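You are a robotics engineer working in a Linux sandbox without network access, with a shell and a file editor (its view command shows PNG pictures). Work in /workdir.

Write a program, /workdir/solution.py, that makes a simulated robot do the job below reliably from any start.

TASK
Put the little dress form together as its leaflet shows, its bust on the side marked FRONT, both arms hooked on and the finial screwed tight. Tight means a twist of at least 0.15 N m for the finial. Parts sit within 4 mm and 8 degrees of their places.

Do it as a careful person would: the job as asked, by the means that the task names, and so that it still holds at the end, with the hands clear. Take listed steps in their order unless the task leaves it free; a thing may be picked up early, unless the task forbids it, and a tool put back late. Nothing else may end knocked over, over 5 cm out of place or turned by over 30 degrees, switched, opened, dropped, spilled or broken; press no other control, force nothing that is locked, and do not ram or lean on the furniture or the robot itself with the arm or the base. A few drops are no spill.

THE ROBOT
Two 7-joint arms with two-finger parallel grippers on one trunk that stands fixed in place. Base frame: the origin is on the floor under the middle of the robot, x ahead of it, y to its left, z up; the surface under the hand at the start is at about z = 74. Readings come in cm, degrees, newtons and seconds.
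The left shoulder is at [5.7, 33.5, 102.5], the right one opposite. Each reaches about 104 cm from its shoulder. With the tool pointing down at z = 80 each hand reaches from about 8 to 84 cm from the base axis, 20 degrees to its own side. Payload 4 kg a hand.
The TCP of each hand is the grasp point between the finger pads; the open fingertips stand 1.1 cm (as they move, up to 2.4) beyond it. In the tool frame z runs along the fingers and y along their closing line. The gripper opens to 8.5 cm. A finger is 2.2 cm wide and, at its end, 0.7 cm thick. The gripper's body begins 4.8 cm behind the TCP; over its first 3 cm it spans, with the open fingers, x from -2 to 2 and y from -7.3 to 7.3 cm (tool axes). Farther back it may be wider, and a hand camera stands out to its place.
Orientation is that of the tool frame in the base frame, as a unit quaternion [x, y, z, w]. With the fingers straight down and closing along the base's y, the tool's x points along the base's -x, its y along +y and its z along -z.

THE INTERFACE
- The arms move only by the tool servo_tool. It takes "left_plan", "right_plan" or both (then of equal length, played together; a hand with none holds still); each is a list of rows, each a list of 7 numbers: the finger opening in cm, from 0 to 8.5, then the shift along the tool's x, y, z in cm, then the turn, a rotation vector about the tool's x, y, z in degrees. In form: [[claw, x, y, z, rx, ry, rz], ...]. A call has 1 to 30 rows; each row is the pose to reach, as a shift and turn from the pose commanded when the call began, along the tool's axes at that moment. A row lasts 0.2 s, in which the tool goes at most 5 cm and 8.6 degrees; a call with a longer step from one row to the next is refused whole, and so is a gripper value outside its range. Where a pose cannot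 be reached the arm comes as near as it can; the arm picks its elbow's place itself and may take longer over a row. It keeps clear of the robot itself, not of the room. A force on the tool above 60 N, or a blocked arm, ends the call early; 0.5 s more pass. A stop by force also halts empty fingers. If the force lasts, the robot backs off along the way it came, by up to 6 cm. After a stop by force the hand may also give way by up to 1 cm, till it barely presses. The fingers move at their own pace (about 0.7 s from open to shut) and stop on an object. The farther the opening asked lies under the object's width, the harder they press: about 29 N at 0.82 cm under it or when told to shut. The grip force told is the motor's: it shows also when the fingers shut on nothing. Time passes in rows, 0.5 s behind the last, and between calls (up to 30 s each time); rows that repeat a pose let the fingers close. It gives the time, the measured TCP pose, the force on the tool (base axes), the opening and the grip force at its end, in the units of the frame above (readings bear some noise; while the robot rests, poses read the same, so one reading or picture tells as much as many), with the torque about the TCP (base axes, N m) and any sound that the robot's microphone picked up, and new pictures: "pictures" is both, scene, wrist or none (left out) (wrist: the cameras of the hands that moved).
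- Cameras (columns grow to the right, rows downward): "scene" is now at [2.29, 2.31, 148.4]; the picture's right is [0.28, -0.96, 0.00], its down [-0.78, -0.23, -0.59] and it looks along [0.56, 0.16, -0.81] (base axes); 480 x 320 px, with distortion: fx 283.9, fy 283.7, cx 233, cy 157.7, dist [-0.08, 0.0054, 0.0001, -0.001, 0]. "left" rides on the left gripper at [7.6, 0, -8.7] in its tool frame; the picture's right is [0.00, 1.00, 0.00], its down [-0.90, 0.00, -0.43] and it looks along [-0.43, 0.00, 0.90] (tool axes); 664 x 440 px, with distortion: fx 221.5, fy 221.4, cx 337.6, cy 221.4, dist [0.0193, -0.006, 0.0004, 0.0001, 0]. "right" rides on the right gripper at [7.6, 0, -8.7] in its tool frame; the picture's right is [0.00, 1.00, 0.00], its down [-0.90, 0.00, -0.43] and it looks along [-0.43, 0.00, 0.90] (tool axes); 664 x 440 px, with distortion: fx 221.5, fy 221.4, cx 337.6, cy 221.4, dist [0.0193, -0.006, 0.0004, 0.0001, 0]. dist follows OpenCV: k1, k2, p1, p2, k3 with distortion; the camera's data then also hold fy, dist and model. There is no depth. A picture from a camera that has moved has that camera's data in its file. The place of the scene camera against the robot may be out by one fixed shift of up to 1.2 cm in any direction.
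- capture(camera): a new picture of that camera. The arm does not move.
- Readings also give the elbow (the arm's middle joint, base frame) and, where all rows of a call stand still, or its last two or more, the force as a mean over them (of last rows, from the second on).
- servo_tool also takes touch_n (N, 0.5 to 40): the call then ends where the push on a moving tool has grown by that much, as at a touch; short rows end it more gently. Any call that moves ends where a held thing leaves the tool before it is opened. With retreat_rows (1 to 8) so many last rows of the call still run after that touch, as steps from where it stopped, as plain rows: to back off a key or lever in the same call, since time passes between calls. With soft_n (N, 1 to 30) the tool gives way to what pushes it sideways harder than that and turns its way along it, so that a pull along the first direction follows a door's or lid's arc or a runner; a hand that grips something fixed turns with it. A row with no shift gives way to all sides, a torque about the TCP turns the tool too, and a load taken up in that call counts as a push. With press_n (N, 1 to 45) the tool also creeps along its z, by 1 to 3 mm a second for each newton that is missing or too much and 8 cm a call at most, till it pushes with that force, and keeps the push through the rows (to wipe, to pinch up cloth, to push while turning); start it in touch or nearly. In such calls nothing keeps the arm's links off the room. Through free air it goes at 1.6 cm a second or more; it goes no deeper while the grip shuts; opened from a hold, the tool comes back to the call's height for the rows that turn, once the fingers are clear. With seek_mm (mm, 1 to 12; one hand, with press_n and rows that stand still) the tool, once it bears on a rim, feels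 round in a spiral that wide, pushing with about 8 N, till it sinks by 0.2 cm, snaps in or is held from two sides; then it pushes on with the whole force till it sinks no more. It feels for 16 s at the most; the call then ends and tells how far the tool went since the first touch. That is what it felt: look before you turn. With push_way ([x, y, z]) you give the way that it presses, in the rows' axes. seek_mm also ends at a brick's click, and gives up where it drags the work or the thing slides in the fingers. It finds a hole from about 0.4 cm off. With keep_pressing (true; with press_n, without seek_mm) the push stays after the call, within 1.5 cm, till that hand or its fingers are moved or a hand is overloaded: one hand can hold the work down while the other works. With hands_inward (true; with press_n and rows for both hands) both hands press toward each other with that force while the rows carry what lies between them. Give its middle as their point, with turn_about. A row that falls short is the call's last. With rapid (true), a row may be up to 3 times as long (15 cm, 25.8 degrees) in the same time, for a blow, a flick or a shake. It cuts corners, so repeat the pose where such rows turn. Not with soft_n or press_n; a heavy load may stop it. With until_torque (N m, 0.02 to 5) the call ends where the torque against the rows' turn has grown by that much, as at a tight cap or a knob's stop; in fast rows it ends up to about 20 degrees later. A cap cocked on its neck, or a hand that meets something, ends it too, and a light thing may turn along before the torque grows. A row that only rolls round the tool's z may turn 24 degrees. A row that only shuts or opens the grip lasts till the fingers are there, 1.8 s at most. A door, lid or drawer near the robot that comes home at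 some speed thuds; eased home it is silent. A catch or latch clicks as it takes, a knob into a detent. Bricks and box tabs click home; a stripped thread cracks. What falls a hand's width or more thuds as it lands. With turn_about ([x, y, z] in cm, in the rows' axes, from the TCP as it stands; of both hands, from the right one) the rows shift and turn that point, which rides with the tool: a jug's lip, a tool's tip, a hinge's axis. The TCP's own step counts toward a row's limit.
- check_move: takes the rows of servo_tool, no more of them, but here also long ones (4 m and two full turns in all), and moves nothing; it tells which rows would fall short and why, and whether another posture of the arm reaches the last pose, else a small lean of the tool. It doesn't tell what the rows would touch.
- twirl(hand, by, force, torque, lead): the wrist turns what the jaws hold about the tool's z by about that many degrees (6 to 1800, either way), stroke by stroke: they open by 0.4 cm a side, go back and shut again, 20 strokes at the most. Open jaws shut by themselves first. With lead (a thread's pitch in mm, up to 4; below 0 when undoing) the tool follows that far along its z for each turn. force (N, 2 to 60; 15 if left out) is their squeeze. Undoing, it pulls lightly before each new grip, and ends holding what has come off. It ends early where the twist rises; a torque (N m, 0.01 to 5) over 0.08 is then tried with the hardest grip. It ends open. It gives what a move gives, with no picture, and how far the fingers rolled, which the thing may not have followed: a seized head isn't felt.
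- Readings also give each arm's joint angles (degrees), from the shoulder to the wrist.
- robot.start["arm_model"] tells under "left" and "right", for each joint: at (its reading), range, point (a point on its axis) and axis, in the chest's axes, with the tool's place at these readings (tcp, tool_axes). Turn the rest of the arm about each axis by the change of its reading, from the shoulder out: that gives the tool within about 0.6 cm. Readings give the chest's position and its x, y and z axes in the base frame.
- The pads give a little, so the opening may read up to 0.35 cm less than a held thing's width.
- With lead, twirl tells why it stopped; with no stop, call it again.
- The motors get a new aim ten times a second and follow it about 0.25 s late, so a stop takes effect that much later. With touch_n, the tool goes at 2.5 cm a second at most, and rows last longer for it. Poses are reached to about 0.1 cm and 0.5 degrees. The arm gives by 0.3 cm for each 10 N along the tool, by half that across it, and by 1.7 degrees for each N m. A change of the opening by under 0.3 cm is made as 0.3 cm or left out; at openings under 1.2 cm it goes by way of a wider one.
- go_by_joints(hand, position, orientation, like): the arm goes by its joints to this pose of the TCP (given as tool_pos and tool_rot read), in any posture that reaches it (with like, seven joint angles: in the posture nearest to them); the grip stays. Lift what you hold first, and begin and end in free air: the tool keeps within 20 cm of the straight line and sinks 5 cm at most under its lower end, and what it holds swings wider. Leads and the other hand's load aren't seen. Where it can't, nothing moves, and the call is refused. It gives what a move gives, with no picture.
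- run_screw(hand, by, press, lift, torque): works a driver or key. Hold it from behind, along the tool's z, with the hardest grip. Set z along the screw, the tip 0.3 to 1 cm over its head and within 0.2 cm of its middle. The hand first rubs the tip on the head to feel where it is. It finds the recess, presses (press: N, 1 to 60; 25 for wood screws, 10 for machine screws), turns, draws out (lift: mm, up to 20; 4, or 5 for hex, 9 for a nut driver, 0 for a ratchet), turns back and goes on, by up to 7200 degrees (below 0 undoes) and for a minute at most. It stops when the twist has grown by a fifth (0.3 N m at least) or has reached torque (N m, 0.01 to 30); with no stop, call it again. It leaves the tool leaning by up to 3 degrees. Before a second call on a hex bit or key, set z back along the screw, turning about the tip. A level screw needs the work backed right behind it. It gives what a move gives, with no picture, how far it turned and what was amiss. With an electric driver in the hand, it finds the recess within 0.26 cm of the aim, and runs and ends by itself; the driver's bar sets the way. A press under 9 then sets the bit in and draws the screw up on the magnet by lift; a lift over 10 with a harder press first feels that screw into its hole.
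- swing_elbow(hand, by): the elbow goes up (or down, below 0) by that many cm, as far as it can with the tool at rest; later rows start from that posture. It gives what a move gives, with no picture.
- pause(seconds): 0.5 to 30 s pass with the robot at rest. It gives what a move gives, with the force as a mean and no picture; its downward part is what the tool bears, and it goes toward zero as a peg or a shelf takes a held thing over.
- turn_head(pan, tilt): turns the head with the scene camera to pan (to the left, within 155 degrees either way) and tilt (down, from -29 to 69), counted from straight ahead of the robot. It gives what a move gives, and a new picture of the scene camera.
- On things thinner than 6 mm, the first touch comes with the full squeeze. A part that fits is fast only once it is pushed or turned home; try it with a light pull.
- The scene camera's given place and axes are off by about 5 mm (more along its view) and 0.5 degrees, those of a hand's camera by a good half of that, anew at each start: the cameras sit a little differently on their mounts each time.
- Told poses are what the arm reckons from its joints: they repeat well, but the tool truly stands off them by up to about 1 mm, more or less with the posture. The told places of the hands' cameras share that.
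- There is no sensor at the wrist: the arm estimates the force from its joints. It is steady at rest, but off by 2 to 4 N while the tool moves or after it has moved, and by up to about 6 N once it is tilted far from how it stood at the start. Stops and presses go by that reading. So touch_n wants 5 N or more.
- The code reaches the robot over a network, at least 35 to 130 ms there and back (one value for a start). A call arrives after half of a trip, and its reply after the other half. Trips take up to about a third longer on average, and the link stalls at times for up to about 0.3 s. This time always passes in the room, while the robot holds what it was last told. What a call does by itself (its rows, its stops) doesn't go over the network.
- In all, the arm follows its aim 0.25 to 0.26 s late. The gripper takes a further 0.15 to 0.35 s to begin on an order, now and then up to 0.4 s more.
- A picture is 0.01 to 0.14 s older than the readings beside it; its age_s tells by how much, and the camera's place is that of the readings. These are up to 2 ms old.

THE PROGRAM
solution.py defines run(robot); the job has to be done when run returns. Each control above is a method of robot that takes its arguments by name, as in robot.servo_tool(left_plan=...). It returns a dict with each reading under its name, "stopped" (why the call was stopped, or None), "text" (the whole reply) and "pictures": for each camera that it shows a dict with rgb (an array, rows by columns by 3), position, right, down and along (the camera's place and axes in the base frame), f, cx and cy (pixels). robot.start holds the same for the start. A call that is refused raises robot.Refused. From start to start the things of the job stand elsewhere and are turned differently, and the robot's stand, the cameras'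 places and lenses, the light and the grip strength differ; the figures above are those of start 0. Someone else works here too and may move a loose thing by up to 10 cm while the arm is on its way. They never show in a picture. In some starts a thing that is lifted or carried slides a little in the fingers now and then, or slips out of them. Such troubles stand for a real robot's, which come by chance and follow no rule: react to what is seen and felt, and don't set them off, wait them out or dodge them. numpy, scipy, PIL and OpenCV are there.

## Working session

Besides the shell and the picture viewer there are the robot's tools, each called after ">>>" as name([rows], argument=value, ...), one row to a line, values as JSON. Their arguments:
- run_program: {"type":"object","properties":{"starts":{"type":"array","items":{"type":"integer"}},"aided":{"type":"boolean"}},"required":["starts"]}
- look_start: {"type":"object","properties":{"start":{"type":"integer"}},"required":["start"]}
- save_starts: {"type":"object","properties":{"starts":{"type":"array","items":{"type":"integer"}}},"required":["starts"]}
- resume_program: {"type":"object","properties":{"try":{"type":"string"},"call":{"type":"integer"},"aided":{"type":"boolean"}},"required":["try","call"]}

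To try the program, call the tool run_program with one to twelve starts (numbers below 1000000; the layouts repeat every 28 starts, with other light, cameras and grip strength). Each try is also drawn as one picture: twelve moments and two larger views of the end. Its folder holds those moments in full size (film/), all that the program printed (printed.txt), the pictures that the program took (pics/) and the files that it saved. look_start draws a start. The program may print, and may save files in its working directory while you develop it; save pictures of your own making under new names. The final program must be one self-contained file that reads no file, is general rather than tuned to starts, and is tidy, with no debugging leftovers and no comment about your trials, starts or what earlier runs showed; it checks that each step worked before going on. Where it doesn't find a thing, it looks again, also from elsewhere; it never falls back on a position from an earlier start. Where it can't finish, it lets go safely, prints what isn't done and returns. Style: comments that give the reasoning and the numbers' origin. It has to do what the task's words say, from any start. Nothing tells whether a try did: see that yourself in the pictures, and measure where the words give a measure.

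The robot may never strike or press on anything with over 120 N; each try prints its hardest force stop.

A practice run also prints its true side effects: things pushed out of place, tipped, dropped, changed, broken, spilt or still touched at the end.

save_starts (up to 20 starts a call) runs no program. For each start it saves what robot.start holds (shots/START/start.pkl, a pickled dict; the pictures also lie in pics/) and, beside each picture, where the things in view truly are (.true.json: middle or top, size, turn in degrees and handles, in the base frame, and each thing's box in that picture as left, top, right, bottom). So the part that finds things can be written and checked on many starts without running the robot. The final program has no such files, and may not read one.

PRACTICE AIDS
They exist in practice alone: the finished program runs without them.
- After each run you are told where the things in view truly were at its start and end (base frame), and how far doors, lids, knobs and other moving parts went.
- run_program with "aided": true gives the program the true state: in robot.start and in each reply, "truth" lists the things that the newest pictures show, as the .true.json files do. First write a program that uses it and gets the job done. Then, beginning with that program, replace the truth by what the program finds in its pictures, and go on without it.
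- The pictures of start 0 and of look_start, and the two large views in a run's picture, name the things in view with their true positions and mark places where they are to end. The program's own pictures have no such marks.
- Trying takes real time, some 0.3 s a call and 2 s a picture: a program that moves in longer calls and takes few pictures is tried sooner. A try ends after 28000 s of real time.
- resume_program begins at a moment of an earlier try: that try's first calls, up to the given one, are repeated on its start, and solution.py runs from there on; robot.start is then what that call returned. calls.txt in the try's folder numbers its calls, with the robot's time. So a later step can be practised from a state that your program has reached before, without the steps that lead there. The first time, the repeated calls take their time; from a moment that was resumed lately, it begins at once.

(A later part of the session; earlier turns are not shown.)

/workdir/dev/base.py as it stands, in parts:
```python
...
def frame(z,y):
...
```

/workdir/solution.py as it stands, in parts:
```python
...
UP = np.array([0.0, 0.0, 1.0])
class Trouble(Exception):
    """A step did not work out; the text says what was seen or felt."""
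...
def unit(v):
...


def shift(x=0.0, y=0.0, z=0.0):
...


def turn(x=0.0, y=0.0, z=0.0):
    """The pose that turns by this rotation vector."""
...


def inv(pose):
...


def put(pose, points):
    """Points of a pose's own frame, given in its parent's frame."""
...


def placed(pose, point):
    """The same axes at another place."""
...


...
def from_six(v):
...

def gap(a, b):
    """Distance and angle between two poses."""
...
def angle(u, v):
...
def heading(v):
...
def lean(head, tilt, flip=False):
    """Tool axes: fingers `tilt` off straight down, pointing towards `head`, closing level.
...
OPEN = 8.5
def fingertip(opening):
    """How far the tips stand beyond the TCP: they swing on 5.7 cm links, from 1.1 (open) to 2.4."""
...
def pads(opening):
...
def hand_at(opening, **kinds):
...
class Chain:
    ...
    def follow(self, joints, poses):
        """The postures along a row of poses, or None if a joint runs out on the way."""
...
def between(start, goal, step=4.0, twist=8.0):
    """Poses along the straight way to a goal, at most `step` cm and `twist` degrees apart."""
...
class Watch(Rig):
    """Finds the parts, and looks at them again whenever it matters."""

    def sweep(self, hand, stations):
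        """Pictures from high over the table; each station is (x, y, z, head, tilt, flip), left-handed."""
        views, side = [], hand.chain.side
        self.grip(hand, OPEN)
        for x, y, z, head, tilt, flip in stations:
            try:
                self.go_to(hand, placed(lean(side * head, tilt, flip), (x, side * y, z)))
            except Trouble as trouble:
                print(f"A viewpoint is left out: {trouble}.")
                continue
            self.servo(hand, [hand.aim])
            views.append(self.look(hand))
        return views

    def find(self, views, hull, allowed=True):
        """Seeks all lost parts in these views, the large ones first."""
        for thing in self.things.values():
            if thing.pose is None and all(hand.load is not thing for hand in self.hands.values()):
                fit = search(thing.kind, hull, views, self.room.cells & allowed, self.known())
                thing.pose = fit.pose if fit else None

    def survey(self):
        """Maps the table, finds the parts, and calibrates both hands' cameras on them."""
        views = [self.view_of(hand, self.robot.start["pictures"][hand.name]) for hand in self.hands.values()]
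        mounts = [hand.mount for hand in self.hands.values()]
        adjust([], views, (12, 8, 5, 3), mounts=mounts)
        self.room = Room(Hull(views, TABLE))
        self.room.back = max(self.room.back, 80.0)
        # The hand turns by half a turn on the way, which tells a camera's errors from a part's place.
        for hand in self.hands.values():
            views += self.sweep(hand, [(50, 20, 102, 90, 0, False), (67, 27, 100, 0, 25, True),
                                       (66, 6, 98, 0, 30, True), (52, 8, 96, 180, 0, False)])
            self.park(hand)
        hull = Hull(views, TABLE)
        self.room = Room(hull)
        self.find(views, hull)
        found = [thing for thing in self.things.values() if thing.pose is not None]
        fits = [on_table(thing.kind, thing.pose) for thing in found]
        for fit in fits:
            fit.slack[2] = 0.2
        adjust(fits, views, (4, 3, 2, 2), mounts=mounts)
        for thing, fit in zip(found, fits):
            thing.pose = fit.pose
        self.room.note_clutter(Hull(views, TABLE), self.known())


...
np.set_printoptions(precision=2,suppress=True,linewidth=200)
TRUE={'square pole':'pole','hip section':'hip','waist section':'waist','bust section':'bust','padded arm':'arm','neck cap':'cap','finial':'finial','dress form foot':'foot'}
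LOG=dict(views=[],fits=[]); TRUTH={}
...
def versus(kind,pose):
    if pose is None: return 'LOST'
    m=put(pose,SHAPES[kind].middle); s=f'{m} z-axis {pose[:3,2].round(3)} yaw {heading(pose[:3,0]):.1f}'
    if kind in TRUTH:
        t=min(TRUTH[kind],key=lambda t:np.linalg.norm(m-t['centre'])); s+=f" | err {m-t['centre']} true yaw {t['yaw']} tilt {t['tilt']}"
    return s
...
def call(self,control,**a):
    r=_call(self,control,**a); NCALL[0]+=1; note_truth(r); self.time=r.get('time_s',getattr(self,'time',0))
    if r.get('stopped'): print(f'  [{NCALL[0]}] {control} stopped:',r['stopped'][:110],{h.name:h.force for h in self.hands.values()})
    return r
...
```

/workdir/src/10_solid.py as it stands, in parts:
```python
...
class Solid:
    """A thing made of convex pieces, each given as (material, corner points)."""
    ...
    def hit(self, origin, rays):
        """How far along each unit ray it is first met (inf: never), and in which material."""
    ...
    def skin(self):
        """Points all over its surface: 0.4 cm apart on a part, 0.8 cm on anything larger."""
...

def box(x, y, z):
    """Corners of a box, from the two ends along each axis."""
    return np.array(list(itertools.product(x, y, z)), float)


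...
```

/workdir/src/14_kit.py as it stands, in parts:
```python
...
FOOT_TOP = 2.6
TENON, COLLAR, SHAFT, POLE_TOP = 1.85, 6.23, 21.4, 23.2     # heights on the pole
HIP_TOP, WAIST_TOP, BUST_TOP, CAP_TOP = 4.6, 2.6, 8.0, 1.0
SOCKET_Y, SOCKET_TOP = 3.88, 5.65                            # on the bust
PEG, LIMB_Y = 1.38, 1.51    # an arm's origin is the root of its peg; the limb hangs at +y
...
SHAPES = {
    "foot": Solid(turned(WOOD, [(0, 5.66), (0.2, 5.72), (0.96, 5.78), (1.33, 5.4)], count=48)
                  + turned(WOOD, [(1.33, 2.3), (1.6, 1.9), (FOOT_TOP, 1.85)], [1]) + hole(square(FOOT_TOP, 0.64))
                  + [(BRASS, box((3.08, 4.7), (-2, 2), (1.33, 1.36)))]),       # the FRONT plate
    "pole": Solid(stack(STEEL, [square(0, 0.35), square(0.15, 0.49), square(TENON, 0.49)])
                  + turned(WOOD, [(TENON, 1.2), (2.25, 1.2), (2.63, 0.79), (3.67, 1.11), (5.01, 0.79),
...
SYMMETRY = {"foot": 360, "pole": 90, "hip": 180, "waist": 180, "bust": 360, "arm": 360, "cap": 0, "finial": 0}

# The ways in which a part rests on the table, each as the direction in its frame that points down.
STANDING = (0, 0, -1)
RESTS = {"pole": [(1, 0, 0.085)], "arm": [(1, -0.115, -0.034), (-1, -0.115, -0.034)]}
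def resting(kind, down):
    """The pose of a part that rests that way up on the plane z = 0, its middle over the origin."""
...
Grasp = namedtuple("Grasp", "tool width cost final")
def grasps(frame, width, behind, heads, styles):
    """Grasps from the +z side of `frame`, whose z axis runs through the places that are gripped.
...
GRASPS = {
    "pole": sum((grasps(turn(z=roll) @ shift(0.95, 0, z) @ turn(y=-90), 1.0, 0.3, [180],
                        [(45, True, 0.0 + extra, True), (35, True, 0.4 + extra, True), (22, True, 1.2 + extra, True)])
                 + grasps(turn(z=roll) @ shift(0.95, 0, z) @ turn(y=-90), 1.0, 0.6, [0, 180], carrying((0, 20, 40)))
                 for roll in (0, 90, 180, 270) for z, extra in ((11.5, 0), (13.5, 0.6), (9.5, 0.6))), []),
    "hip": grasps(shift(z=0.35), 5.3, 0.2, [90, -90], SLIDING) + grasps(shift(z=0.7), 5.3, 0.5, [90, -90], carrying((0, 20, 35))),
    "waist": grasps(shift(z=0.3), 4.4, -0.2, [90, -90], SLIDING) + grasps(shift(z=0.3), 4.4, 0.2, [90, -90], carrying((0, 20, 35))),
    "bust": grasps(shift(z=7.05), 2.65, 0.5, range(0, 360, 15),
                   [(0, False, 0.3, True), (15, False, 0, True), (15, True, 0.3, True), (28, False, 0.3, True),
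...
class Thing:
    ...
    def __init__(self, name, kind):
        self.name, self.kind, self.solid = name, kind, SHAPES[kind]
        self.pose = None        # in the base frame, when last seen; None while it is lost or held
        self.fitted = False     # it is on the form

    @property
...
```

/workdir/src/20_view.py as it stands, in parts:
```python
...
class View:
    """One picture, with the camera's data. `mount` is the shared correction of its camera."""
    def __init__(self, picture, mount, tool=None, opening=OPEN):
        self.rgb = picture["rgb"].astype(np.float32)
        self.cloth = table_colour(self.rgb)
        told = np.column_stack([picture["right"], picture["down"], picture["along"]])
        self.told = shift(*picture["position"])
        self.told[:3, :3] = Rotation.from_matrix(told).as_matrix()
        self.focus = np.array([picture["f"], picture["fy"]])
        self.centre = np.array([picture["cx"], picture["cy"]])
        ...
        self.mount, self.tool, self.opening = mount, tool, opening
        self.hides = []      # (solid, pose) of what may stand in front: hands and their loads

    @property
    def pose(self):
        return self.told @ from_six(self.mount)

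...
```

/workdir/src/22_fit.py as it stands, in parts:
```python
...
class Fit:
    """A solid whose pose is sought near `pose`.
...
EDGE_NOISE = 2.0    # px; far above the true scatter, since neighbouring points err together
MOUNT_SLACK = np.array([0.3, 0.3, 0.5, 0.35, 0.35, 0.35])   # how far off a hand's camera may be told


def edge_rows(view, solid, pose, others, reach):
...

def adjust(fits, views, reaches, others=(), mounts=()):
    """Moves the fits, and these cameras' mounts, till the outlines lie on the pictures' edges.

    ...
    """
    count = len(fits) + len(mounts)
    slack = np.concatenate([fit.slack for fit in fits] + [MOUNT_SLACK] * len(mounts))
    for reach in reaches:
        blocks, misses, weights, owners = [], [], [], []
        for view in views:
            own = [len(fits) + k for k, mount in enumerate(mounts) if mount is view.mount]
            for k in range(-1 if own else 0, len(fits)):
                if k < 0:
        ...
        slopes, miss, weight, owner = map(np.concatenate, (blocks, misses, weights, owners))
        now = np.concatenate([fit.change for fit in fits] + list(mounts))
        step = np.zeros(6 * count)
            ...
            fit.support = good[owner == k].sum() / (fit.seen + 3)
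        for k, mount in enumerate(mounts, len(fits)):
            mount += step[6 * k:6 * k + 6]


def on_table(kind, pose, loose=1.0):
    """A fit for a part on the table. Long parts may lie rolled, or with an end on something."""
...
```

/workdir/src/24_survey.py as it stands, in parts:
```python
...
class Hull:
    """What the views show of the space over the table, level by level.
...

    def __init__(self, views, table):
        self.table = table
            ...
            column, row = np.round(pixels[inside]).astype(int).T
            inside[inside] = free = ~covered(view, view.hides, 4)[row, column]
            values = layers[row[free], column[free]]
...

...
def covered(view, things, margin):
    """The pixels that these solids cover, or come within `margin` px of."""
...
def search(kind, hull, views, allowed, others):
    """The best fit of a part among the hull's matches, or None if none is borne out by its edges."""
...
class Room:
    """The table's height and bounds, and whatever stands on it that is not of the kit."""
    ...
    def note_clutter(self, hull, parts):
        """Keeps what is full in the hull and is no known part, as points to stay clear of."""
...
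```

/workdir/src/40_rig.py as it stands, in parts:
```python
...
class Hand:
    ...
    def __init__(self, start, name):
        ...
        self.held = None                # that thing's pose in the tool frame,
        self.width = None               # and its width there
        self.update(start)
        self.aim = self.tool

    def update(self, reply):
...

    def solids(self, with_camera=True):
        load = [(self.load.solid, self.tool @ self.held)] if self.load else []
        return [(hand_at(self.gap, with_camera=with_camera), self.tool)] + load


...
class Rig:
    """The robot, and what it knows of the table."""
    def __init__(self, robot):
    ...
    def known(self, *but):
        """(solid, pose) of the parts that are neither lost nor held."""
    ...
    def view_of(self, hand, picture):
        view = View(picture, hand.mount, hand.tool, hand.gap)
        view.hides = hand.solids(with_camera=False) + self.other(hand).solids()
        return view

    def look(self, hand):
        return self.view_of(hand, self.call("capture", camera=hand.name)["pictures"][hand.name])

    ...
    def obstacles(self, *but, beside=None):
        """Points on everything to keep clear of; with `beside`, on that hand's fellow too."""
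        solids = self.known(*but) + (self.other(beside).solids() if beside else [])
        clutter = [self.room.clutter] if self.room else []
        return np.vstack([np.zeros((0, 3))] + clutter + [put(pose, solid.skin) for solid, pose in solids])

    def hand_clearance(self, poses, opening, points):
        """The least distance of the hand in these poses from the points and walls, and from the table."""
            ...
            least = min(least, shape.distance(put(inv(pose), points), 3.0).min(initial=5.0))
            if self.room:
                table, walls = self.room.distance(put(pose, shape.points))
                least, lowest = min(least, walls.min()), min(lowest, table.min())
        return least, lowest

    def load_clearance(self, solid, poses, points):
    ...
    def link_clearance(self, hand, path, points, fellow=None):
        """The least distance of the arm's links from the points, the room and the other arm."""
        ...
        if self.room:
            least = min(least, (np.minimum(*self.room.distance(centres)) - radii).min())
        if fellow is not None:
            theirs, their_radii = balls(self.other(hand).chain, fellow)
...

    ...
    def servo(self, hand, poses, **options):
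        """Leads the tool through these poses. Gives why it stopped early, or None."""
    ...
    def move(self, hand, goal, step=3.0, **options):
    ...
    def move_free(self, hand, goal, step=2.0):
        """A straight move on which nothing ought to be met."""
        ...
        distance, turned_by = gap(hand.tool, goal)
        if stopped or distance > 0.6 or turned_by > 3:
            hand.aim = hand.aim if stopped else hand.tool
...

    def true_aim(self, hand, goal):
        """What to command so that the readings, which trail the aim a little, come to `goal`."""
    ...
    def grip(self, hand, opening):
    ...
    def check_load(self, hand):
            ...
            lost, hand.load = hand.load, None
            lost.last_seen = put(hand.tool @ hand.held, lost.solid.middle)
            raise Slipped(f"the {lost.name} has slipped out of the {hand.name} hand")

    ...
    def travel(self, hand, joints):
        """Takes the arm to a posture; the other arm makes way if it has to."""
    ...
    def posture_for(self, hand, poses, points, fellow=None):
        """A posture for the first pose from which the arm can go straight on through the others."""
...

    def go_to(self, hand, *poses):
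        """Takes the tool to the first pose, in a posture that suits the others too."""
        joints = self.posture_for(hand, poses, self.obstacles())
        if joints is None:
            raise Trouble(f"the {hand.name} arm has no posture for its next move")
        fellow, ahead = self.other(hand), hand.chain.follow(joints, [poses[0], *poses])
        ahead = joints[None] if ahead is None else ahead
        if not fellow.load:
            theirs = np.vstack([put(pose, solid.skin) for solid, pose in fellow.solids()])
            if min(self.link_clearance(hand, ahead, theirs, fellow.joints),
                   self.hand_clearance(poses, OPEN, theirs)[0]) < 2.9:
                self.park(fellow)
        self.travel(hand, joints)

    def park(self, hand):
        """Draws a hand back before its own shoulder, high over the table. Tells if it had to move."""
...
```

View /workdir/runs/010_start12/film.png

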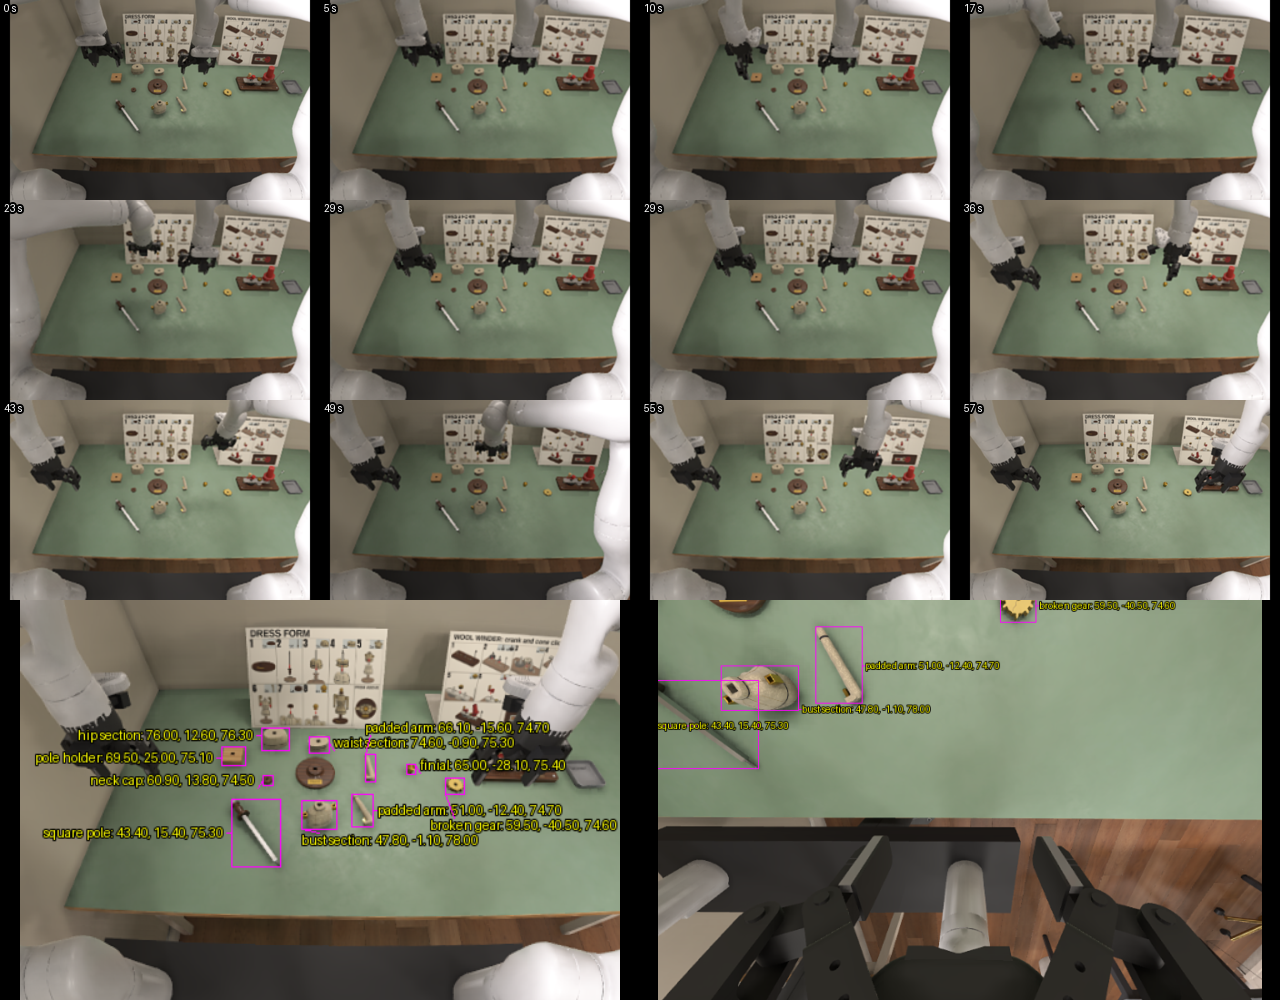

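```bash
cd /workdir && python3 - <<'E'
def sub(p,a,b,n=1):
    s=open(p).read(); assert s.count(a)>=1,(p,a); open(p,'w').write(s.replace(a,b)) 
# view drift
sub('src/20_view.py','''        self.hides = []      # (solid, pose) of what may stand in front: hands and their loads
''','''        self.drift = np.zeros(6)    # a correction for this one picture: the arm is told to 1 mm only
        self.hides = []             # (solid, pose) of the hands, which may stand in front
''')
sub('src/20_view.py','return self.told @ from_six(self.mount)','return self.told @ from_six(self.mount + self.drift)')
sub('src/22_fit.py','''MOUNT_SLACK = np.array([0.3, 0.3, 0.5, 0.35, 0.35, 0.35])   # how far off a hand's camera may be told
''','''MOUNT_SLACK = np.array([0.3, 0.3, 0.5, 0.35, 0.35, 0.35])   # how far off a hand's camera may be told
DRIFT_SLACK = np.array([0.08, 0.08, 0.08, 0.1, 0.1, 0.1])   # and how far one arm from the other
''')
sub('src/22_fit.py','def adjust(fits, views, reaches, others=(), mounts=()):','def adjust(fits, views, reaches, others=(), mounts=(), drifts=()):')
sub('src/22_fit.py',"""Moves the fits, and these cameras' mounts, till the outlines lie on the pictures' edges.""","""Moves the fits, and these mounts and drifts, till the outlines lie on the pictures' edges.""")
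sub('src/22_fit.py','''    count = len(fits) + len(mounts)
    slack = np.concatenate([fit.slack for fit in fits] + [MOUNT_SLACK] * len(mounts))
''','''    cameras = [*mounts, *drifts]
    count = len(fits) + len(cameras)
    slack = np.concatenate([fit.slack for fit in fits] + [MOUNT_SLACK] * len(mounts) + [DRIFT_SLACK] * len(drifts))
''')
sub('src/22_fit.py','''            own = [len(fits) + k for k, mount in enumerate(mounts) if mount is view.mount]
            for k in range(-1 if own else 0, len(fits)):''','''            own = [k for k, camera in enumerate(cameras, len(fits)) if camera is view.mount or camera is view.drift]
            for k in range(-1 if own and mounts else 0, len(fits)):''')
sub('src/22_fit.py','[fit.change for fit in fits] + list(mounts))','[fit.change for fit in fits] + cameras)')
sub('src/22_fit.py','''        for k, mount in enumerate(mounts, len(fits)):
            mount += step''','''        for k, camera in enumerate(cameras, len(fits)):
            camera += step''')
sub('src/24_survey.py','def __init__(self, views, table):','def __init__(self, views, table, screens=()):')
sub('src/24_survey.py','~covered(view, view.hides, 4)','~covered(view, [*view.hides, *screens], 4)')
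sub('src/14_kit.py','shift(z=7.05)','shift(z=7.15)')
sub('src/14_kit.py','''# The ways in which a part rests''','''# The leaflet's order. For each kind: the part that takes it, and its place on that part.
ORDER = ("pole", "hip", "waist", "bust", "arm 1", "arm 2", "cap", "finial")
HEIGHTS = np.cumsum([COLLAR, HIP_TOP, WAIST_TOP, BUST_TOP, CAP_TOP])
SEATS = {kind: ("pole", shift(z=z)) for kind, z in zip(("hip", "waist", "bust", "cap", "finial"), HEIGHTS)}
SEATS.update(pole=("foot", shift(z=FOOT_TOP - TENON)), arm=("bust", shift(0, SOCKET_Y, SOCKET_TOP)))


def way_in(kind):
    """How far a part goes down from first meeting its host to its seat."""
    return {"pole": TENON, "arm": PEG}.get(kind) or POLE_TOP - SEATS[kind][1][2, 3]


# The ways in which a part rests''')
sub('src/14_kit.py','''        self.fitted = False     # it is on the form
''','''        self.fitted = kind == "foot"    # it is part of the form
''')
sub('src/14_kit.py','''        self.pose = None        # in the base''','''        self.pose = None                # in the base''')
sub('src/40_rig.py','''    def solids(self, with_camera=True):
        load = [(self.load.solid, self.tool @ self.held)] if self.load else []
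        return [(hand_at(self.gap, with_camera=with_camera), self.tool)] + load
''','''    def carried(self):
        return [(self.load.solid, self.tool @ self.held)] if self.load else []

    def solids(self):
        return [(hand_at(self.gap), self.tool)] + self.carried()
''')
sub('src/40_rig.py','''        self.width = None               # and its width there
        self.update(start)
        self.aim = self.tool
''','''        self.width = None               # its width there,
        self.final = False              # and whether the grasp is meant for fitting it
        self.update(start)
        self.aim = self.tool
        self.camera = inv(self.tool) @ View(start["pictures"][name], self.mount).told
''')
sub('src/40_rig.py','''        view.hides = hand.solids(with_camera=False) + self.other(hand).solids()
''','''        view.hides = [(hand_at(h.gap, with_camera=h is not hand), h.tool) for h in self.hands.values()]
''')
sub('src/40_rig.py','''            lost.last_seen = put(hand.tool @ hand.held, lost.solid.middle)
''','')
sub('src/40_rig.py','''        solids = self.known(*but) + (self.other(beside).solids() if beside else [])
        clutter = [self.room.clutter] if self.room else []
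        return np.vstack([np.zeros((0, 3))] + clutter + [put(pose, solid.skin) for solid, pose in solids])
''','''        solids = self.known(*but) + (self.other(beside).solids() if beside else [])
        return np.vstack([self.room.clutter, skins(solids)])
''')
sub('src/40_rig.py','''            if self.room:
                table, walls = self.room.distance(put(pose, shape.points))
                least, lowest = min(least, walls.min()), min(lowest, table.min())
''','''            table, walls = self.room.distance(put(pose, shape.points))
            least, lowest = min(least, walls.min()), min(lowest, table.min())
''')
sub('src/40_rig.py','''        if self.room:
            least = min(least, (np.minimum(*self.room.distance(centres)) - radii).min())
''','''        least = min(least, (np.minimum(*self.room.distance(centres)) - radii).min())
''')
sub('src/40_rig.py','''np.vstack([put(pose, solid.skin) for solid, pose in fellow.solids()])''','skins(fellow.solids())')
sub('src/40_rig.py','''        if stopped or distance > 0.6 or turned_by > 3:''','''        if stopped or distance > 0.9 or turned_by > 3:''')
sub('src/10_solid.py','''def box(x, y, z):''','''def skins(things):
    """Points all over these (solid, pose) pairs."""
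    return np.vstack([np.zeros((0, 3))] + [put(pose, solid.skin) for solid, pose in things])


def box(x, y, z):''')
E
cat > src/50_eyes.py <<'E'
# ---------------------------------------------------------------- keeping track of the parts

TABLE = 74.0
# Where the left hand looks from, as (x, y, z, head, tilt, flip); the right hand mirrors them. The
# hand turns by half a turn on the way, which tells a camera's errors from a part's place.
STATIONS = [(50, 20, 102, 90, 0, False), (67, 27, 100, 0, 25, True), (66, 6, 98, 0, 30, True), (52, 8, 96, 180, 0, False)]


class Moved(Trouble):
    """Something is not where it was last seen."""


class Watch(Rig):
    """Finds the parts, and looks at them again whenever it matters."""

    def loads(self):
        return [pair for hand in self.hands.values() for pair in hand.carried()]

    def holder(self, thing):
        return next((hand for hand in self.hands.values() if hand.load is thing), None)

    def lost(self):
        return [thing for thing in self.things.values() if thing.pose is None and not self.holder(thing)]

    def sweep(self, hand, stations):
        """Pictures from high over the table. A station gives way to the form and the other hand."""
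        views, side = [], hand.chain.side
        self.grip(hand, OPEN)
        for x, y, z, head, tilt, flip in stations:
            points = self.obstacles(beside=hand)
            poses = (placed(lean(side * head, tilt, flip), (x - back, side * (y + out), z + rise))
                     for back, out, rise in ((0, 0, 0), (0, 0, 6), (0, 8, 4), (8, 4, 6), (8, 14, 6), (16, 8, 6)))
            pose = next((p for p in poses if self.hand_clearance([p], OPEN, points)[0] > 2.9
                         and self.posture_for(hand, [p], points) is not None), None)
            try:
                if pose is not None:
                    self.go_to(hand, pose)
                    self.servo(hand, [hand.aim])
                    views.append(self.look(hand))
            except Trouble as trouble:
                print(f"A viewpoint is left out: {trouble}.")
        self.park(hand)
        return views

    def find(self, views, hull):
        """Seeks all lost parts in these views, the large ones first."""
        for thing in self.lost():
            fit = search(thing.kind, hull, views, self.room.cells, self.known() + self.loads())
            thing.pose = fit.pose if fit else None

    def survey(self):
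        """Maps the table, finds the parts, and calibrates both hands' cameras on them."""
        views = [self.view_of(hand, self.robot.start["pictures"][hand.name]) for hand in self.hands.values()]
        mounts = [hand.mount for hand in self.hands.values()]
        adjust([], views, (12, 8, 5, 3), mounts=mounts)
        self.room = Room(Hull(views, TABLE))
        self.room.back = max(self.room.back, 80.0)
        for hand in self.hands.values():
            views += self.sweep(hand, STATIONS)
        hull = Hull(views, TABLE)
        self.room = Room(hull)
        self.find(views, hull)
        found = [thing for thing in self.things.values() if thing.pose is not None]
        fits = [on_table(thing.kind, thing.pose) for thing in found]
        for fit in fits:
            fit.slack[2] = 0.2
        adjust(fits, views, (4, 3, 2, 2), mounts=mounts)
        for thing, fit in zip(found, fits):
            thing.pose = fit.pose
        self.room.note_clutter(Hull(views, TABLE), self.known())

    def find_lost(self):
        """Looks the table over again, with the hands that are free."""
        views = [view for hand in self.hands.values() if not hand.load for view in self.sweep(hand, STATIONS)]
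        tall = [(t.solid, t.pose) for t in self.things.values() if t.fitted and t.pose is not None]
        self.find(views, Hull(views, TABLE, tall + self.loads()))

    def recheck(self, view, wanted):
        """Sees whether a part, and the loose ones around it, still lie where they lay."""
        place, gone = wanted.middle, []
        for thing in self.things.values():
            if thing.pose is None or thing.fitted or np.linalg.norm(thing.middle - place) > 25:
                continue
            fit = on_table(thing.kind, thing.pose, 0.3 if thing is wanted else 0.15)
            adjust([fit], [view], (6, 4, 2, 2) if thing is wanted else (4, 2), self.known(thing) + self.loads())
            self.note("recheck", thing, fit)
            if fit.seen > 20 and fit.support < (0.45 if thing is wanted else 0.25):
                gone.append(thing)
            elif thing is wanted:
                thing.pose = fit.pose
        for thing in gone:
            thing.pose = None
        if gone:
            raise Moved(f"the {' and the '.join(thing.name for thing in gone)} is no longer where it lay")

    # ------------------------------------------------------------ the form, and what a hand holds

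    def form(self, *but):
        """The parts fitted so far as one solid, in the foot's frame."""
        to_foot = inv(self.things["foot"].pose)
        return Solid([(material, put(to_foot @ thing.pose, corners)) for thing in self.things.values()
                      if thing.fitted and thing not in but for material, corners in thing.solid.pieces])

    def shift_form(self, pose):
        change = pose @ inv(self.things["foot"].pose)
        for thing in self.things.values():
            if thing.fitted:
                thing.pose = change @ thing.pose

    def loose(self):
        return self.known(*[thing for thing in self.things.values() if thing.fitted])

    def in_hand(self, hand, views, others):
        """A fit of the hand's load. The pads hold it across; it can only slide and turn between them."""
        pose = hand.tool @ hand.held
        about = placed(hand.tool, put(hand.tool, (0, 0, fingertip(hand.gap) - 1)))
        best = None
        for loose, reaches in ((1, (6, 4, 2)), (3, (24, 16, 10, 6, 4, 2))):
            fit = Fit(hand.load.solid, pose, about, [0.25 * loose, 0.06, 0.25 * loose, 2, 3 * loose, 2])
            adjust([fit], views, reaches, others)
            self.note("in hand", hand.load, fit)
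            if best is None or fit.support > best.support + 0.05:
                best = fit
            if best.support > 0.7:
                break
        return best

    def check_grasp(self, hand, views):
        fit = self.in_hand(hand, views, self.known())
        if fit.support > 0.35:
            hand.held = inv(hand.tool) @ fit.pose
        return fit.support > 0.35

    def measure(self, views, host, hand=None):
        """Measures the form, its part `host` and a hand's load in the same views.

        The cameras' errors then hardly enter into how they stand to one another.
        """
        foot, others = self.things["foot"], self.loose()
        whole = Fit(self.form(), foot.pose, foot.pose, (0.6, 0.6, 0.05, 0.05, 0.05, 3))
        adjust([whole], views, (8, 5, 3), others + self.loads())
        self.note("form", foot, whole)
        if whole.support < 0.35:
            raise Moved("the form is no longer where it stood")
        self.shift_form(whole.pose)
        fits = [Fit(host.solid, host.pose, host.pose, (0.1, 0.1, 0.05, 0.3, 0.3, 2))]
        if hand:
            fits.append(self.in_hand(hand, views, self.known()))
        adjust(fits, views, (3, 2, 2), self.known(host), drifts=[view.drift for view in views[1:]])
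        self.note("host", host, fits[0])
        host.pose = fits[0].pose
        if hand:
            self.note("load", hand.load, fits[1])
            if fits[1].support < 0.3:
                raise Trouble(f"the {hand.load.name} is not seen as it should sit in the hand")
            hand.held = inv(hand.tool) @ fits[1].pose

    def note(self, *details):
        pass


E
cat > src/60_plan.py <<'E'
# ---------------------------------------------------------------- choosing grasps and places

SPARE = 2.0         # the fingers open by this much more than a part's width
ABOVE = 2.5         # a part comes to the form this far over its entry
BACK_OFF = 6.0      # a hand that has let go draws back along its fingers by this much

Seat = namedtuple("Seat", "host offset")       # a place on the form: the host's pose times the offset


def cheapest(candidates, price, enough=4, patience=150):
    """The best of (guess, item) pairs as (cost, item), or None.

    `price` gives what an item costs on top of its guess, inf if it will not do. That takes time,
    so the items are priced in the order of their guesses, till a few have turned out usable.
    """
    best, usable = None, 0
    for guess, item in sorted((c for c in candidates if c[0] < np.inf), key=lambda c: c[0])[:patience]:
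        if usable == enough or (best and guess >= best[0]):
            break
        cost = guess + price(item)
        usable += cost < np.inf
        if cost < (best[0] if best else np.inf):
            best = cost, item
    return best


class Planner(Watch):
    """Works out, from what is known now, how a part can get to its place."""

    def way_price(self, hand, poses, opening, points, least=0.5, fellow=None):
        """The price of leading a hand straight through these poses: it grows as the room shrinks."""
        line = [poses[0]] + [p for a, b in zip(poses, poses[1:]) for p in between(a, b, 1.5)]
        room, height = self.hand_clearance(line, opening, points)
        if room < least or height < 0 or self.posture_for(hand, poses, points, fellow) is None:
            return np.inf
        return 0.8 * max(0.0, 2.5 - room)

    # ------------------------------------------------------------ on the table

    def table_way(self, solid, pose, grasp):
        """The tool over a part and at it, the fingertips kept 1.5 mm off the table."""
        tool = pose @ grasp.tool
        tips = put(tool, Solid(pads(grasp.width)).points)[:, 2].min()
        tool = shift(z=np.clip(self.room.table + 0.15 - tips, 0, 0.4)) @ tool
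        return [shift(z=max(5.0, put(pose, solid.points)[:, 2].max() + 2.5 - tips)) @ tool, tool]

    def table_price(self, hand, thing, pose, grasp):
        poses = self.table_way(thing.solid, pose, grasp)
        if self.hand_clearance(between(*poses, 1.5), grasp.width + SPARE, put(pose, thing.solid.skin))[0] < 0.2:
            return np.inf
        return self.way_price(hand, poses, grasp.width + SPARE, self.obstacles(thing), 0.7)

    def picks(self, thing, pose, onward):
        """(guess, (hand, grasp)) for taking a part; `onward` gives the cost of what follows."""
        for hand in self.hands.values():
            for index, grasp in enumerate(GRASPS[thing.kind]):
                tool = pose @ grasp.tool
                if tool[2, 2] < -0.45:          # no flatter than 63 degrees: the wrist must clear the table
                    strain = hand.chain.strain(tool)
                    if strain < np.inf:
                        yield grasp.cost + strain + onward(hand, index), (hand, grasp)

    # ------------------------------------------------------------ on the form

    def seats(self, thing):
        """The ways in which a part may sit on the form."""
        name, offset = SEATS[thing.kind]
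        host = self.things[name]
        if thing.kind == "arm":
            taken = [t.pose[:3, 3] for t in self.things.values() if t.kind == "arm" and t.fitted]
            return [Seat(host, side @ offset) for side in (turn(), turn(z=180))
                    if all(np.linalg.norm((host.pose @ side @ offset)[:3, 3] - p) > SOCKET_Y for p in taken)]
        return [Seat(host, offset @ turn(z=spin)) for spin in range(0, 360, SYMMETRY[thing.kind] or 15)]

    def form_way(self, thing, seat, tool):
        """The tool over the form, with the part seated, and drawn back."""
        seated = seat.host.pose @ seat.offset @ tool
        return [shift(z=way_in(thing.kind) + ABOVE) @ seated, seated, seated @ shift(z=-BACK_OFF)]

    def choose_seat(self, hand, thing, tool, width):
        """(cost, seat) for a part that is held with the tool at this pose in its frame."""
        points = self.obstacles(thing)
        ways = [(seat, self.form_way(thing, seat, tool)) for seat in self.seats(thing)]
        best = cheapest([(max(hand.chain.strain(pose) for pose in way[:2]), (seat, way)) for seat, way in ways],
                        lambda item: self.way_price(hand, item[1], width + 1.2, points, 0.2), enough=2, patience=6)
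        return best and (best[0], best[1][0])

    def seating_costs(self, thing):
        """A function that gives the cost of fitting a part with a hand and one of its grasps."""
        @functools.lru_cache(maxsize=None)
        def cost(hand, index):
            grasp = GRASPS[thing.kind][index]
            if not SYMMETRY[thing.kind]:        # a round part: the grasp's heading does not matter
                first = next(k for k, g in enumerate(GRASPS[thing.kind]) if np.allclose(g.tool[2], grasp.tool[2]))
                if first != index:
                    return cost(hand, first)
            best = grasp.final and self.choose_seat(hand, thing, grasp.tool, grasp.width)
            return best[0] if best else np.inf
        return cost

    # ------------------------------------------------------------ ways round

    def choose_pick(self, thing):
        """(hand, grasp): if possible one that fits the part, else one that can pass it on."""
        seating = self.seating_costs(thing)

        def price(item):
            return self.table_price(item[0], thing, thing.pose, item[1])

        def price_with(onward):
            def total(item):
                cost = price(item)
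                best = cost < np.inf and onward(item[0], thing, item[1], seating)
                return cost + best[0] if best else np.inf
            return total

        best = cheapest(self.picks(thing, thing.pose, seating), price)
        if best is None or best[0] > 7:
            onward = self.choose_hand_over if thing.kind == "arm" else self.choose_spot
            detour = cheapest(self.picks(thing, thing.pose, lambda *_: 4.0), price_with(onward), enough=2, patience=40)
            best = min(filter(None, (best, detour)), key=lambda b: b[0], default=None)
        if best is None:
            raise Trouble(f"no way is found to take the {thing.name}")
        return best[1]

    def choose_spot(self, hand, thing, grasp, seating):
        """(cost, pose): where to put a part down, so that it can then be taken the right way."""
        points = self.obstacles(thing)
        tree, candidates = cKDTree(points[points[:, 2] < self.room.table + 12, :2]), []
        for down in RESTS.get(thing.kind, [STANDING]):
            rest = resting(thing.kind, down)
            for x, y, yaw in itertools.product((44, 51, 58), range(-28, 29, 7), range(0, 360, 30)):
                pose = shift(x, y, self.room.table) @ turn(z=yaw) @ rest
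                tool = pose @ grasp.tool
                if tool[2, 2] < -0.45 and hand.chain.strain(tool) < 3:
                    room = tree.query(put(pose, thing.solid.skin[::6])[:, :2])[0].min()
                    if room > 3:
                        after = min((guess for guess, _ in self.picks(thing, pose, seating)), default=np.inf)
                        candidates.append((hand.chain.strain(tool) + after + 0.3 * max(0, 8 - room), pose))

        def price(pose):
            cost = self.table_price(hand, thing, pose, grasp)
            options = list(self.picks(thing, pose, seating))
            best = cost < np.inf and cheapest(options, lambda o: self.table_price(o[0], thing, pose, o[1]), 1, 6)
            return cost + best[0] - min(guess for guess, _ in options) if best else np.inf
        return cheapest(candidates, price, enough=3, patience=60)

    def choose_hand_over(self, giver, thing, grasp, seating):
        """(cost, (the giver's pose, the taker's grasp)) for passing a part from hand to hand.

        That is done low over the table, so that a part that slips has not far to fall.
        """
        taker, points, candidates = self.other(giver), self.obstacles(thing), []
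        for index, theirs in enumerate(GRASPS[thing.kind]):
            if not theirs.final or seating(taker, index) == np.inf:
                continue
            across = inv(grasp.tool) @ theirs.tool
            room = self.hand_clearance_from(across, theirs.width, grasp.width)
            if room < 0.4:
                continue
            for head, tilt, roll in itertools.product((30, 60, 90), (20, 40, 60, 75), range(0, 360, 20)):
                axes = lean(-giver.chain.side * head, tilt) @ turn(z=roll)
                if (axes @ across)[2, 2] < -0.15:
                    for place in itertools.product((43, 49), (-14, 0, 14), (85, 92)):
                        pose = placed(axes, place)
                        candidates.append((theirs.cost + seating(taker, index) + max(0, 1.5 - room) + (place[2] - 85) / 7
                                           + giver.chain.strain(pose) + taker.chain.strain(pose @ across)
                                           + max(pose[2, 2], (pose @ across)[2, 2]) + 1, (pose, theirs)))

        def price(item):
            pose, theirs = item
            part = pose @ inv(grasp.tool)
            ways = [pose, pose @ shift(z=-BACK_OFF)], [part @ theirs.tool @ shift(z=-BACK_OFF), part @ theirs.tool]
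            if (min(min(self.hand_clearance(way, OPEN, points)) for way in ways) < 2.5
                    or self.load_clearance(thing.solid, [part], points) < 2.5):
                return np.inf
            joints = self.posture_for(giver, ways[0], points)
            return np.inf if joints is None else self.way_price(taker, ways[1], OPEN, points, 2.5, joints)
        return cheapest(candidates, price, enough=1, patience=400)

    @staticmethod
    def hand_clearance_from(across, width, fellow_width):
        """The room between two hands, as one comes to the pose `across` in the other's frame."""
        shape, fellow = hand_at(width + SPARE), hand_at(fellow_width + 1.2).skin
        return min(shape.distance(put(inv(across @ shift(z=-back)), fellow), 3.0).min() for back in (0, 2, 4, 6))

    # ------------------------------------------------------------ where to watch from

    def viewpoint(self, watcher, way, groups, joint):
        """A pose from which the free hand sees the other one's work, square to that one's own view.

        The working hand will go through the poses `way`. Each of `groups` is a set of points of
        which a good share should be seen.
        """
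        worker = self.other(watcher)
        line = [way[0]] + [p for a, b in zip(way, way[1:]) for p in between(a, b, 4.0)]
        points = np.vstack([self.obstacles(beside=watcher), skins((hand_at(worker.gap + SPARE), p) for p in line)])
        fellow = worker.chain.follow(worker.joints, line)
        fellow = worker.joints if fellow is None else fellow
        screens = self.known() + worker.solids()
        own = unit((joint - (worker.tool @ worker.camera)[:3, 3]) * (1, 1, 0))
        candidates = []
        for head, (tilt, flip), distance, rise in itertools.product(
                range(-135, 136, 15), ((20, False), (35, False), (50, False), (60, True), (78, True)), (16, 20, 25), (-18, 0, 12)):
            axes = lean(head, tilt, flip)
            sight = put(turn(z=head), (np.sin(dip := np.radians(tilt + (-25.5 if flip else 25.5) + rise)), 0, -np.cos(dip)))
            pose = placed(axes, joint - distance * sight - put(axes, watcher.camera[:3, 3]))
            candidates.append((watcher.chain.strain(pose) + 4 * (unit(sight * (1, 1, 0)) @ own) ** 2
                               + distance / 6 + 3 * sight[2] ** 2, pose))

        def price(pose):
            if min(self.hand_clearance([pose], OPEN, points)) < 2.9:
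                return np.inf
            camera, cost = pose @ watcher.camera, 0.0
            for group in groups:
                local, rays = put(inv(camera), group), group - camera[:3, 3]
                depth = np.linalg.norm(rays, axis=1)
                seen = (np.abs(local[:, :2]) < local[:, 2:] * (1.3, 0.9)).all(1)
                for solid, at in screens + [(hand_at(OPEN, with_camera=False), pose)]:
                    seen &= solid.hit(put(inv(at), camera[:3, 3]), rays / depth[:, None] @ at[:3, :3])[0] > depth - 0.5
                cost -= np.log(min(1.0, 0.05 + 2 * seen.mean()))
            return np.inf if self.posture_for(watcher, [pose], points, fellow) is None else cost
        best = cheapest(candidates, price, enough=40, patience=600)
        return best and best[1]


E
cat > src/70_work.py <<'E'
# ---------------------------------------------------------------- handling the parts

TOUCH = 7.0         # N; the force reading wanders by up to 4 N on the move


class Fitter(Planner):
    """Takes the parts and puts them on the form."""

    def close_on(self, hand, thing, grasp):
        """Shuts the fingers, and tells whether they stopped at the part's width."""
        self.grip(hand, 0.0)
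        return abs(hand.gap - grasp.width + 0.1) < 0.35

    def take_charge(self, hand, thing, held, final):
        hand.load, hand.held, hand.width, hand.final, thing.pose = thing, held, hand.gap, final, None

    def let_go(self, hand, spare=1.2):
        """Opens the fingers. Gives the part and the pose in which it was left."""
        thing, pose, hand.load = hand.load, hand.tool @ hand.held, None
        self.grip(hand, hand.width + spare)
        return thing, pose

    def pick(self, thing, hand, grasp):
        before = thing.pose
        self.grip(hand, OPEN)
        self.go_to(hand, *self.table_way(thing.solid, thing.pose, grasp))
        self.servo(hand, [hand.aim])
        self.recheck(self.look(hand), thing)
        if np.linalg.norm(thing.middle - put(before, thing.solid.middle)) > 0.6:
            raise Moved(f"the {thing.name} has shifted")
        over, at = self.table_way(thing.solid, thing.pose, grasp)
        self.grip(hand, grasp.width + SPARE)
        self.move_free(hand, self.true_aim(hand, over))
        up = hand.aim
        stopped = self.move(hand, shift(z=at[2, 3] - hand.tool[2, 3]) @ up, 0.4, touch_n=TOUCH)
        if (stopped and hand.tool[2, 3] > at[2, 3] + 0.3) or not self.close_on(hand, thing, grasp):
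            found = "met something on the way down" if stopped else f"shut to {hand.gap:.1f} cm"
            self.grip(hand, grasp.width + SPARE)
            self.move_free(hand, up)
            thing.pose = None
            raise Moved(f"the fingers {found} at the {thing.name}")
        self.take_charge(hand, thing, inv(hand.tool) @ at @ inv(grasp.tool) if False else inv(at) @ thing.pose, grasp.final)
        self.move_free(hand, up, 1.0)
        self.check_grasp(hand, [self.look(hand)])

    def put_down(self, hand, pose):
        thing = hand.load
        over, at = self.table_way(thing.solid, pose, Grasp(inv(hand.held), hand.width, 0, False))
        self.go_to(hand, over, at)
        up = hand.aim
        self.move(hand, shift(z=0.6) @ at, 0.5, touch_n=TOUCH) or self.move(hand, shift(z=-0.15) @ at, 0.1, touch_n=TOUCH)
        thing, thing.pose = self.let_go(hand, SPARE)
        self.move_free(hand, up, 1.0)
        self.grip(hand, OPEN)
        self.recheck(self.look(hand), thing)

    def hand_over(self, giver, pose, grasp):
        thing, taker = giver.load, self.other(giver)
        self.go_to(giver, pose, pose @ shift(z=-BACK_OFF))
        self.grip(taker, OPEN)
        at = giver.tool @ giver.held @ grasp.tool
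        self.go_to(taker, at @ shift(z=-BACK_OFF), at, fellow=giver.joints)
        self.servo(taker, [taker.aim])
        if not self.check_grasp(giver, [self.look(giver), self.look(taker)]):
            raise Trouble(f"the {thing.name} is not seen as it should sit in the hand")
        at = giver.tool @ giver.held @ grasp.tool
        self.grip(taker, grasp.width + SPARE)
        self.move_free(taker, self.true_aim(taker, at @ shift(z=-BACK_OFF + 1.5)))
        back = taker.aim
        if self.move(taker, self.true_aim(taker, at), 0.4, touch_n=TOUCH) or not self.close_on(taker, thing, grasp):
            self.grip(taker, grasp.width + SPARE)
            self.move_free(taker, back)
            raise Trouble(f"the {taker.name} hand did not get hold of the {thing.name}")
        _, part = self.let_go(giver)
        self.take_charge(taker, thing, inv(taker.tool) @ part, grasp.final)
        self.move_free(giver, giver.aim @ shift(z=-BACK_OFF), 1.0)
        self.grip(giver, OPEN)
        self.check_grasp(taker, [self.look(taker), self.look(giver)])
        self.park(giver)

    # ------------------------------------------------------------ at the form

    def attend(self, hand, seat):
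        """Brings the part over its seat, and the other hand's camera to the side of it."""
        thing, watcher = hand.load, self.other(hand)
        way = self.form_way(thing, seat, inv(hand.held))
        self.go_to(hand, *way)
        joint = (seat.host.pose @ seat.offset)[:3, 3] + (0 if thing.kind in ("pole", "arm") else way_in(thing.kind)) * UP
        host = put(seat.host.pose, seat.host.solid.skin)
        groups = (skins(hand.carried()), host[np.argsort(np.linalg.norm(host - joint, axis=1))[:120]],
                  skins((t.solid, t.pose) for t in self.things.values() if t.fitted))
        pose = self.viewpoint(watcher, way, [group[::len(group) // 60 + 1] for group in groups], joint)
        if pose is None:
            raise Trouble("the free hand finds no place to watch from")
        self.grip(watcher, OPEN)
        self.go_to(watcher, pose, fellow=hand.joints)
        self.servo(watcher, [watcher.aim])

    def line_up(self, hand, seat, height):
        """Steers the part to stand `height` over its entry. Gives the way from there to the seat."""
        thing, watcher = hand.load, self.other(hand)
        for _ in range(5):
            self.measure([self.look(hand), self.look(watcher)], seat.host, hand)
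            place = seat.host.pose @ seat.offset
            part = hand.tool @ hand.held
            goal = place @ shift(z=way_in(thing.kind) + height)
            tip = (0, 0, -PEG if thing.kind == "arm" else 0)
            miss = put(goal, tip) - put(part, tip)
            self.note("miss", thing, miss, gap(part, goal))
            if np.linalg.norm(miss[:2]) < 0.04 and abs(miss[2]) < 0.3 and gap(part, goal)[1] < 0.8:
                break
            self.move_free(hand, self.true_aim(hand, goal @ inv(hand.held)), 0.5)
        return place[:3, 3] - (hand.tool @ hand.held)[:3, 3]

    def lower(self, hand, way):
        """Feels its way down: slowly at the entry and at the seat. Gives the height still left."""
        start, top, depth = hand.aim, hand.tool[2, 3], -way[2]
        stages = [(2.2, 0.1), (depth - 0.5, 0.5)] if depth > 3.5 else []
        for down, step in stages + [(depth + 0.4, 0.1)]:
            if self.move(hand, shift(*(way * down / depth)) @ start, step, touch_n=TOUCH):
                break
        return hand.tool[2, 3] - (top - depth)

    def insert(self, hand, seat):
        thing, watcher = hand.load, self.other(hand)
        self.attend(hand, seat)
        for _ in range(3):
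            way = self.line_up(hand, seat, 0.8)
            start = hand.aim
            left = self.lower(hand, way)
            self.note("lowered", thing, left, hand.force)
            if left < 0.25:
                break
            self.move_free(hand, start, 0.5)
        else:
            raise Trouble(f"the {thing.name} sticks {left:.1f} cm over its seat")
        self.move(hand, shift(z=-0.6) @ hand.aim, 0.05, touch_n=12)
        self.note("pressed", thing, hand.tool[2, 3], hand.force)
        self.let_go(hand)
        thing.pose, thing.fitted = seat.host.pose @ seat.offset, True
        self.move_free(hand, hand.aim @ shift(z=-BACK_OFF), 1.0)
        self.grip(hand, OPEN)
        if thing.kind == "pole":        # it is the same on all four sides; its frame follows the foot's
            thing.pose = seat.host.pose @ SEATS["pole"][1]
        self.measure([self.look(hand), self.look(watcher)], thing)

    def advance(self, thing):
        """Takes a part one step further from wherever it is."""
        if self.lost():
            self.find_lost()
            if thing in self.lost():
                raise Trouble(f"the {thing.name} is not found")
        hand = self.holder(thing)
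        if hand is None:
            self.pick(thing, *self.choose_pick(thing))
            return
        grasp = Grasp(inv(hand.held), hand.width, 0, hand.final)
        if best := hand.final and self.choose_seat(hand, thing, grasp.tool, grasp.width):
            self.insert(hand, best[1])
        elif best := thing.kind == "arm" and self.choose_hand_over(hand, thing, grasp, self.seating_costs(thing)):
            self.hand_over(hand, *best[1])
        elif best := self.choose_spot(hand, thing, grasp, self.seating_costs(thing)):
            self.put_down(hand, best[1])
        else:
            raise Trouble(f"no way is found to go on with the {thing.name}")


E
python3 - <<'E'
def sub(p,a,b,n=1):
    s=open(p).read(); assert s.count(a)>=1,(p,a); open(p,'w').write(s.replace(a,b)) 
import os; os.chdir('/workdir')
sub('src/70_work.py','inv(hand.tool) @ at @ inv(grasp.tool) if False else inv(at) @ thing.pose','inv(at) @ thing.pose')
sub('src/40_rig.py','''    def go_to(self, hand, *poses):
        """Takes the tool to the first pose, in a posture that suits the others too."""
        joints = self.posture_for(hand, poses, self.obstacles())
        if joints is None:
            raise Trouble(f"the {hand.name} arm has no posture for its next move")
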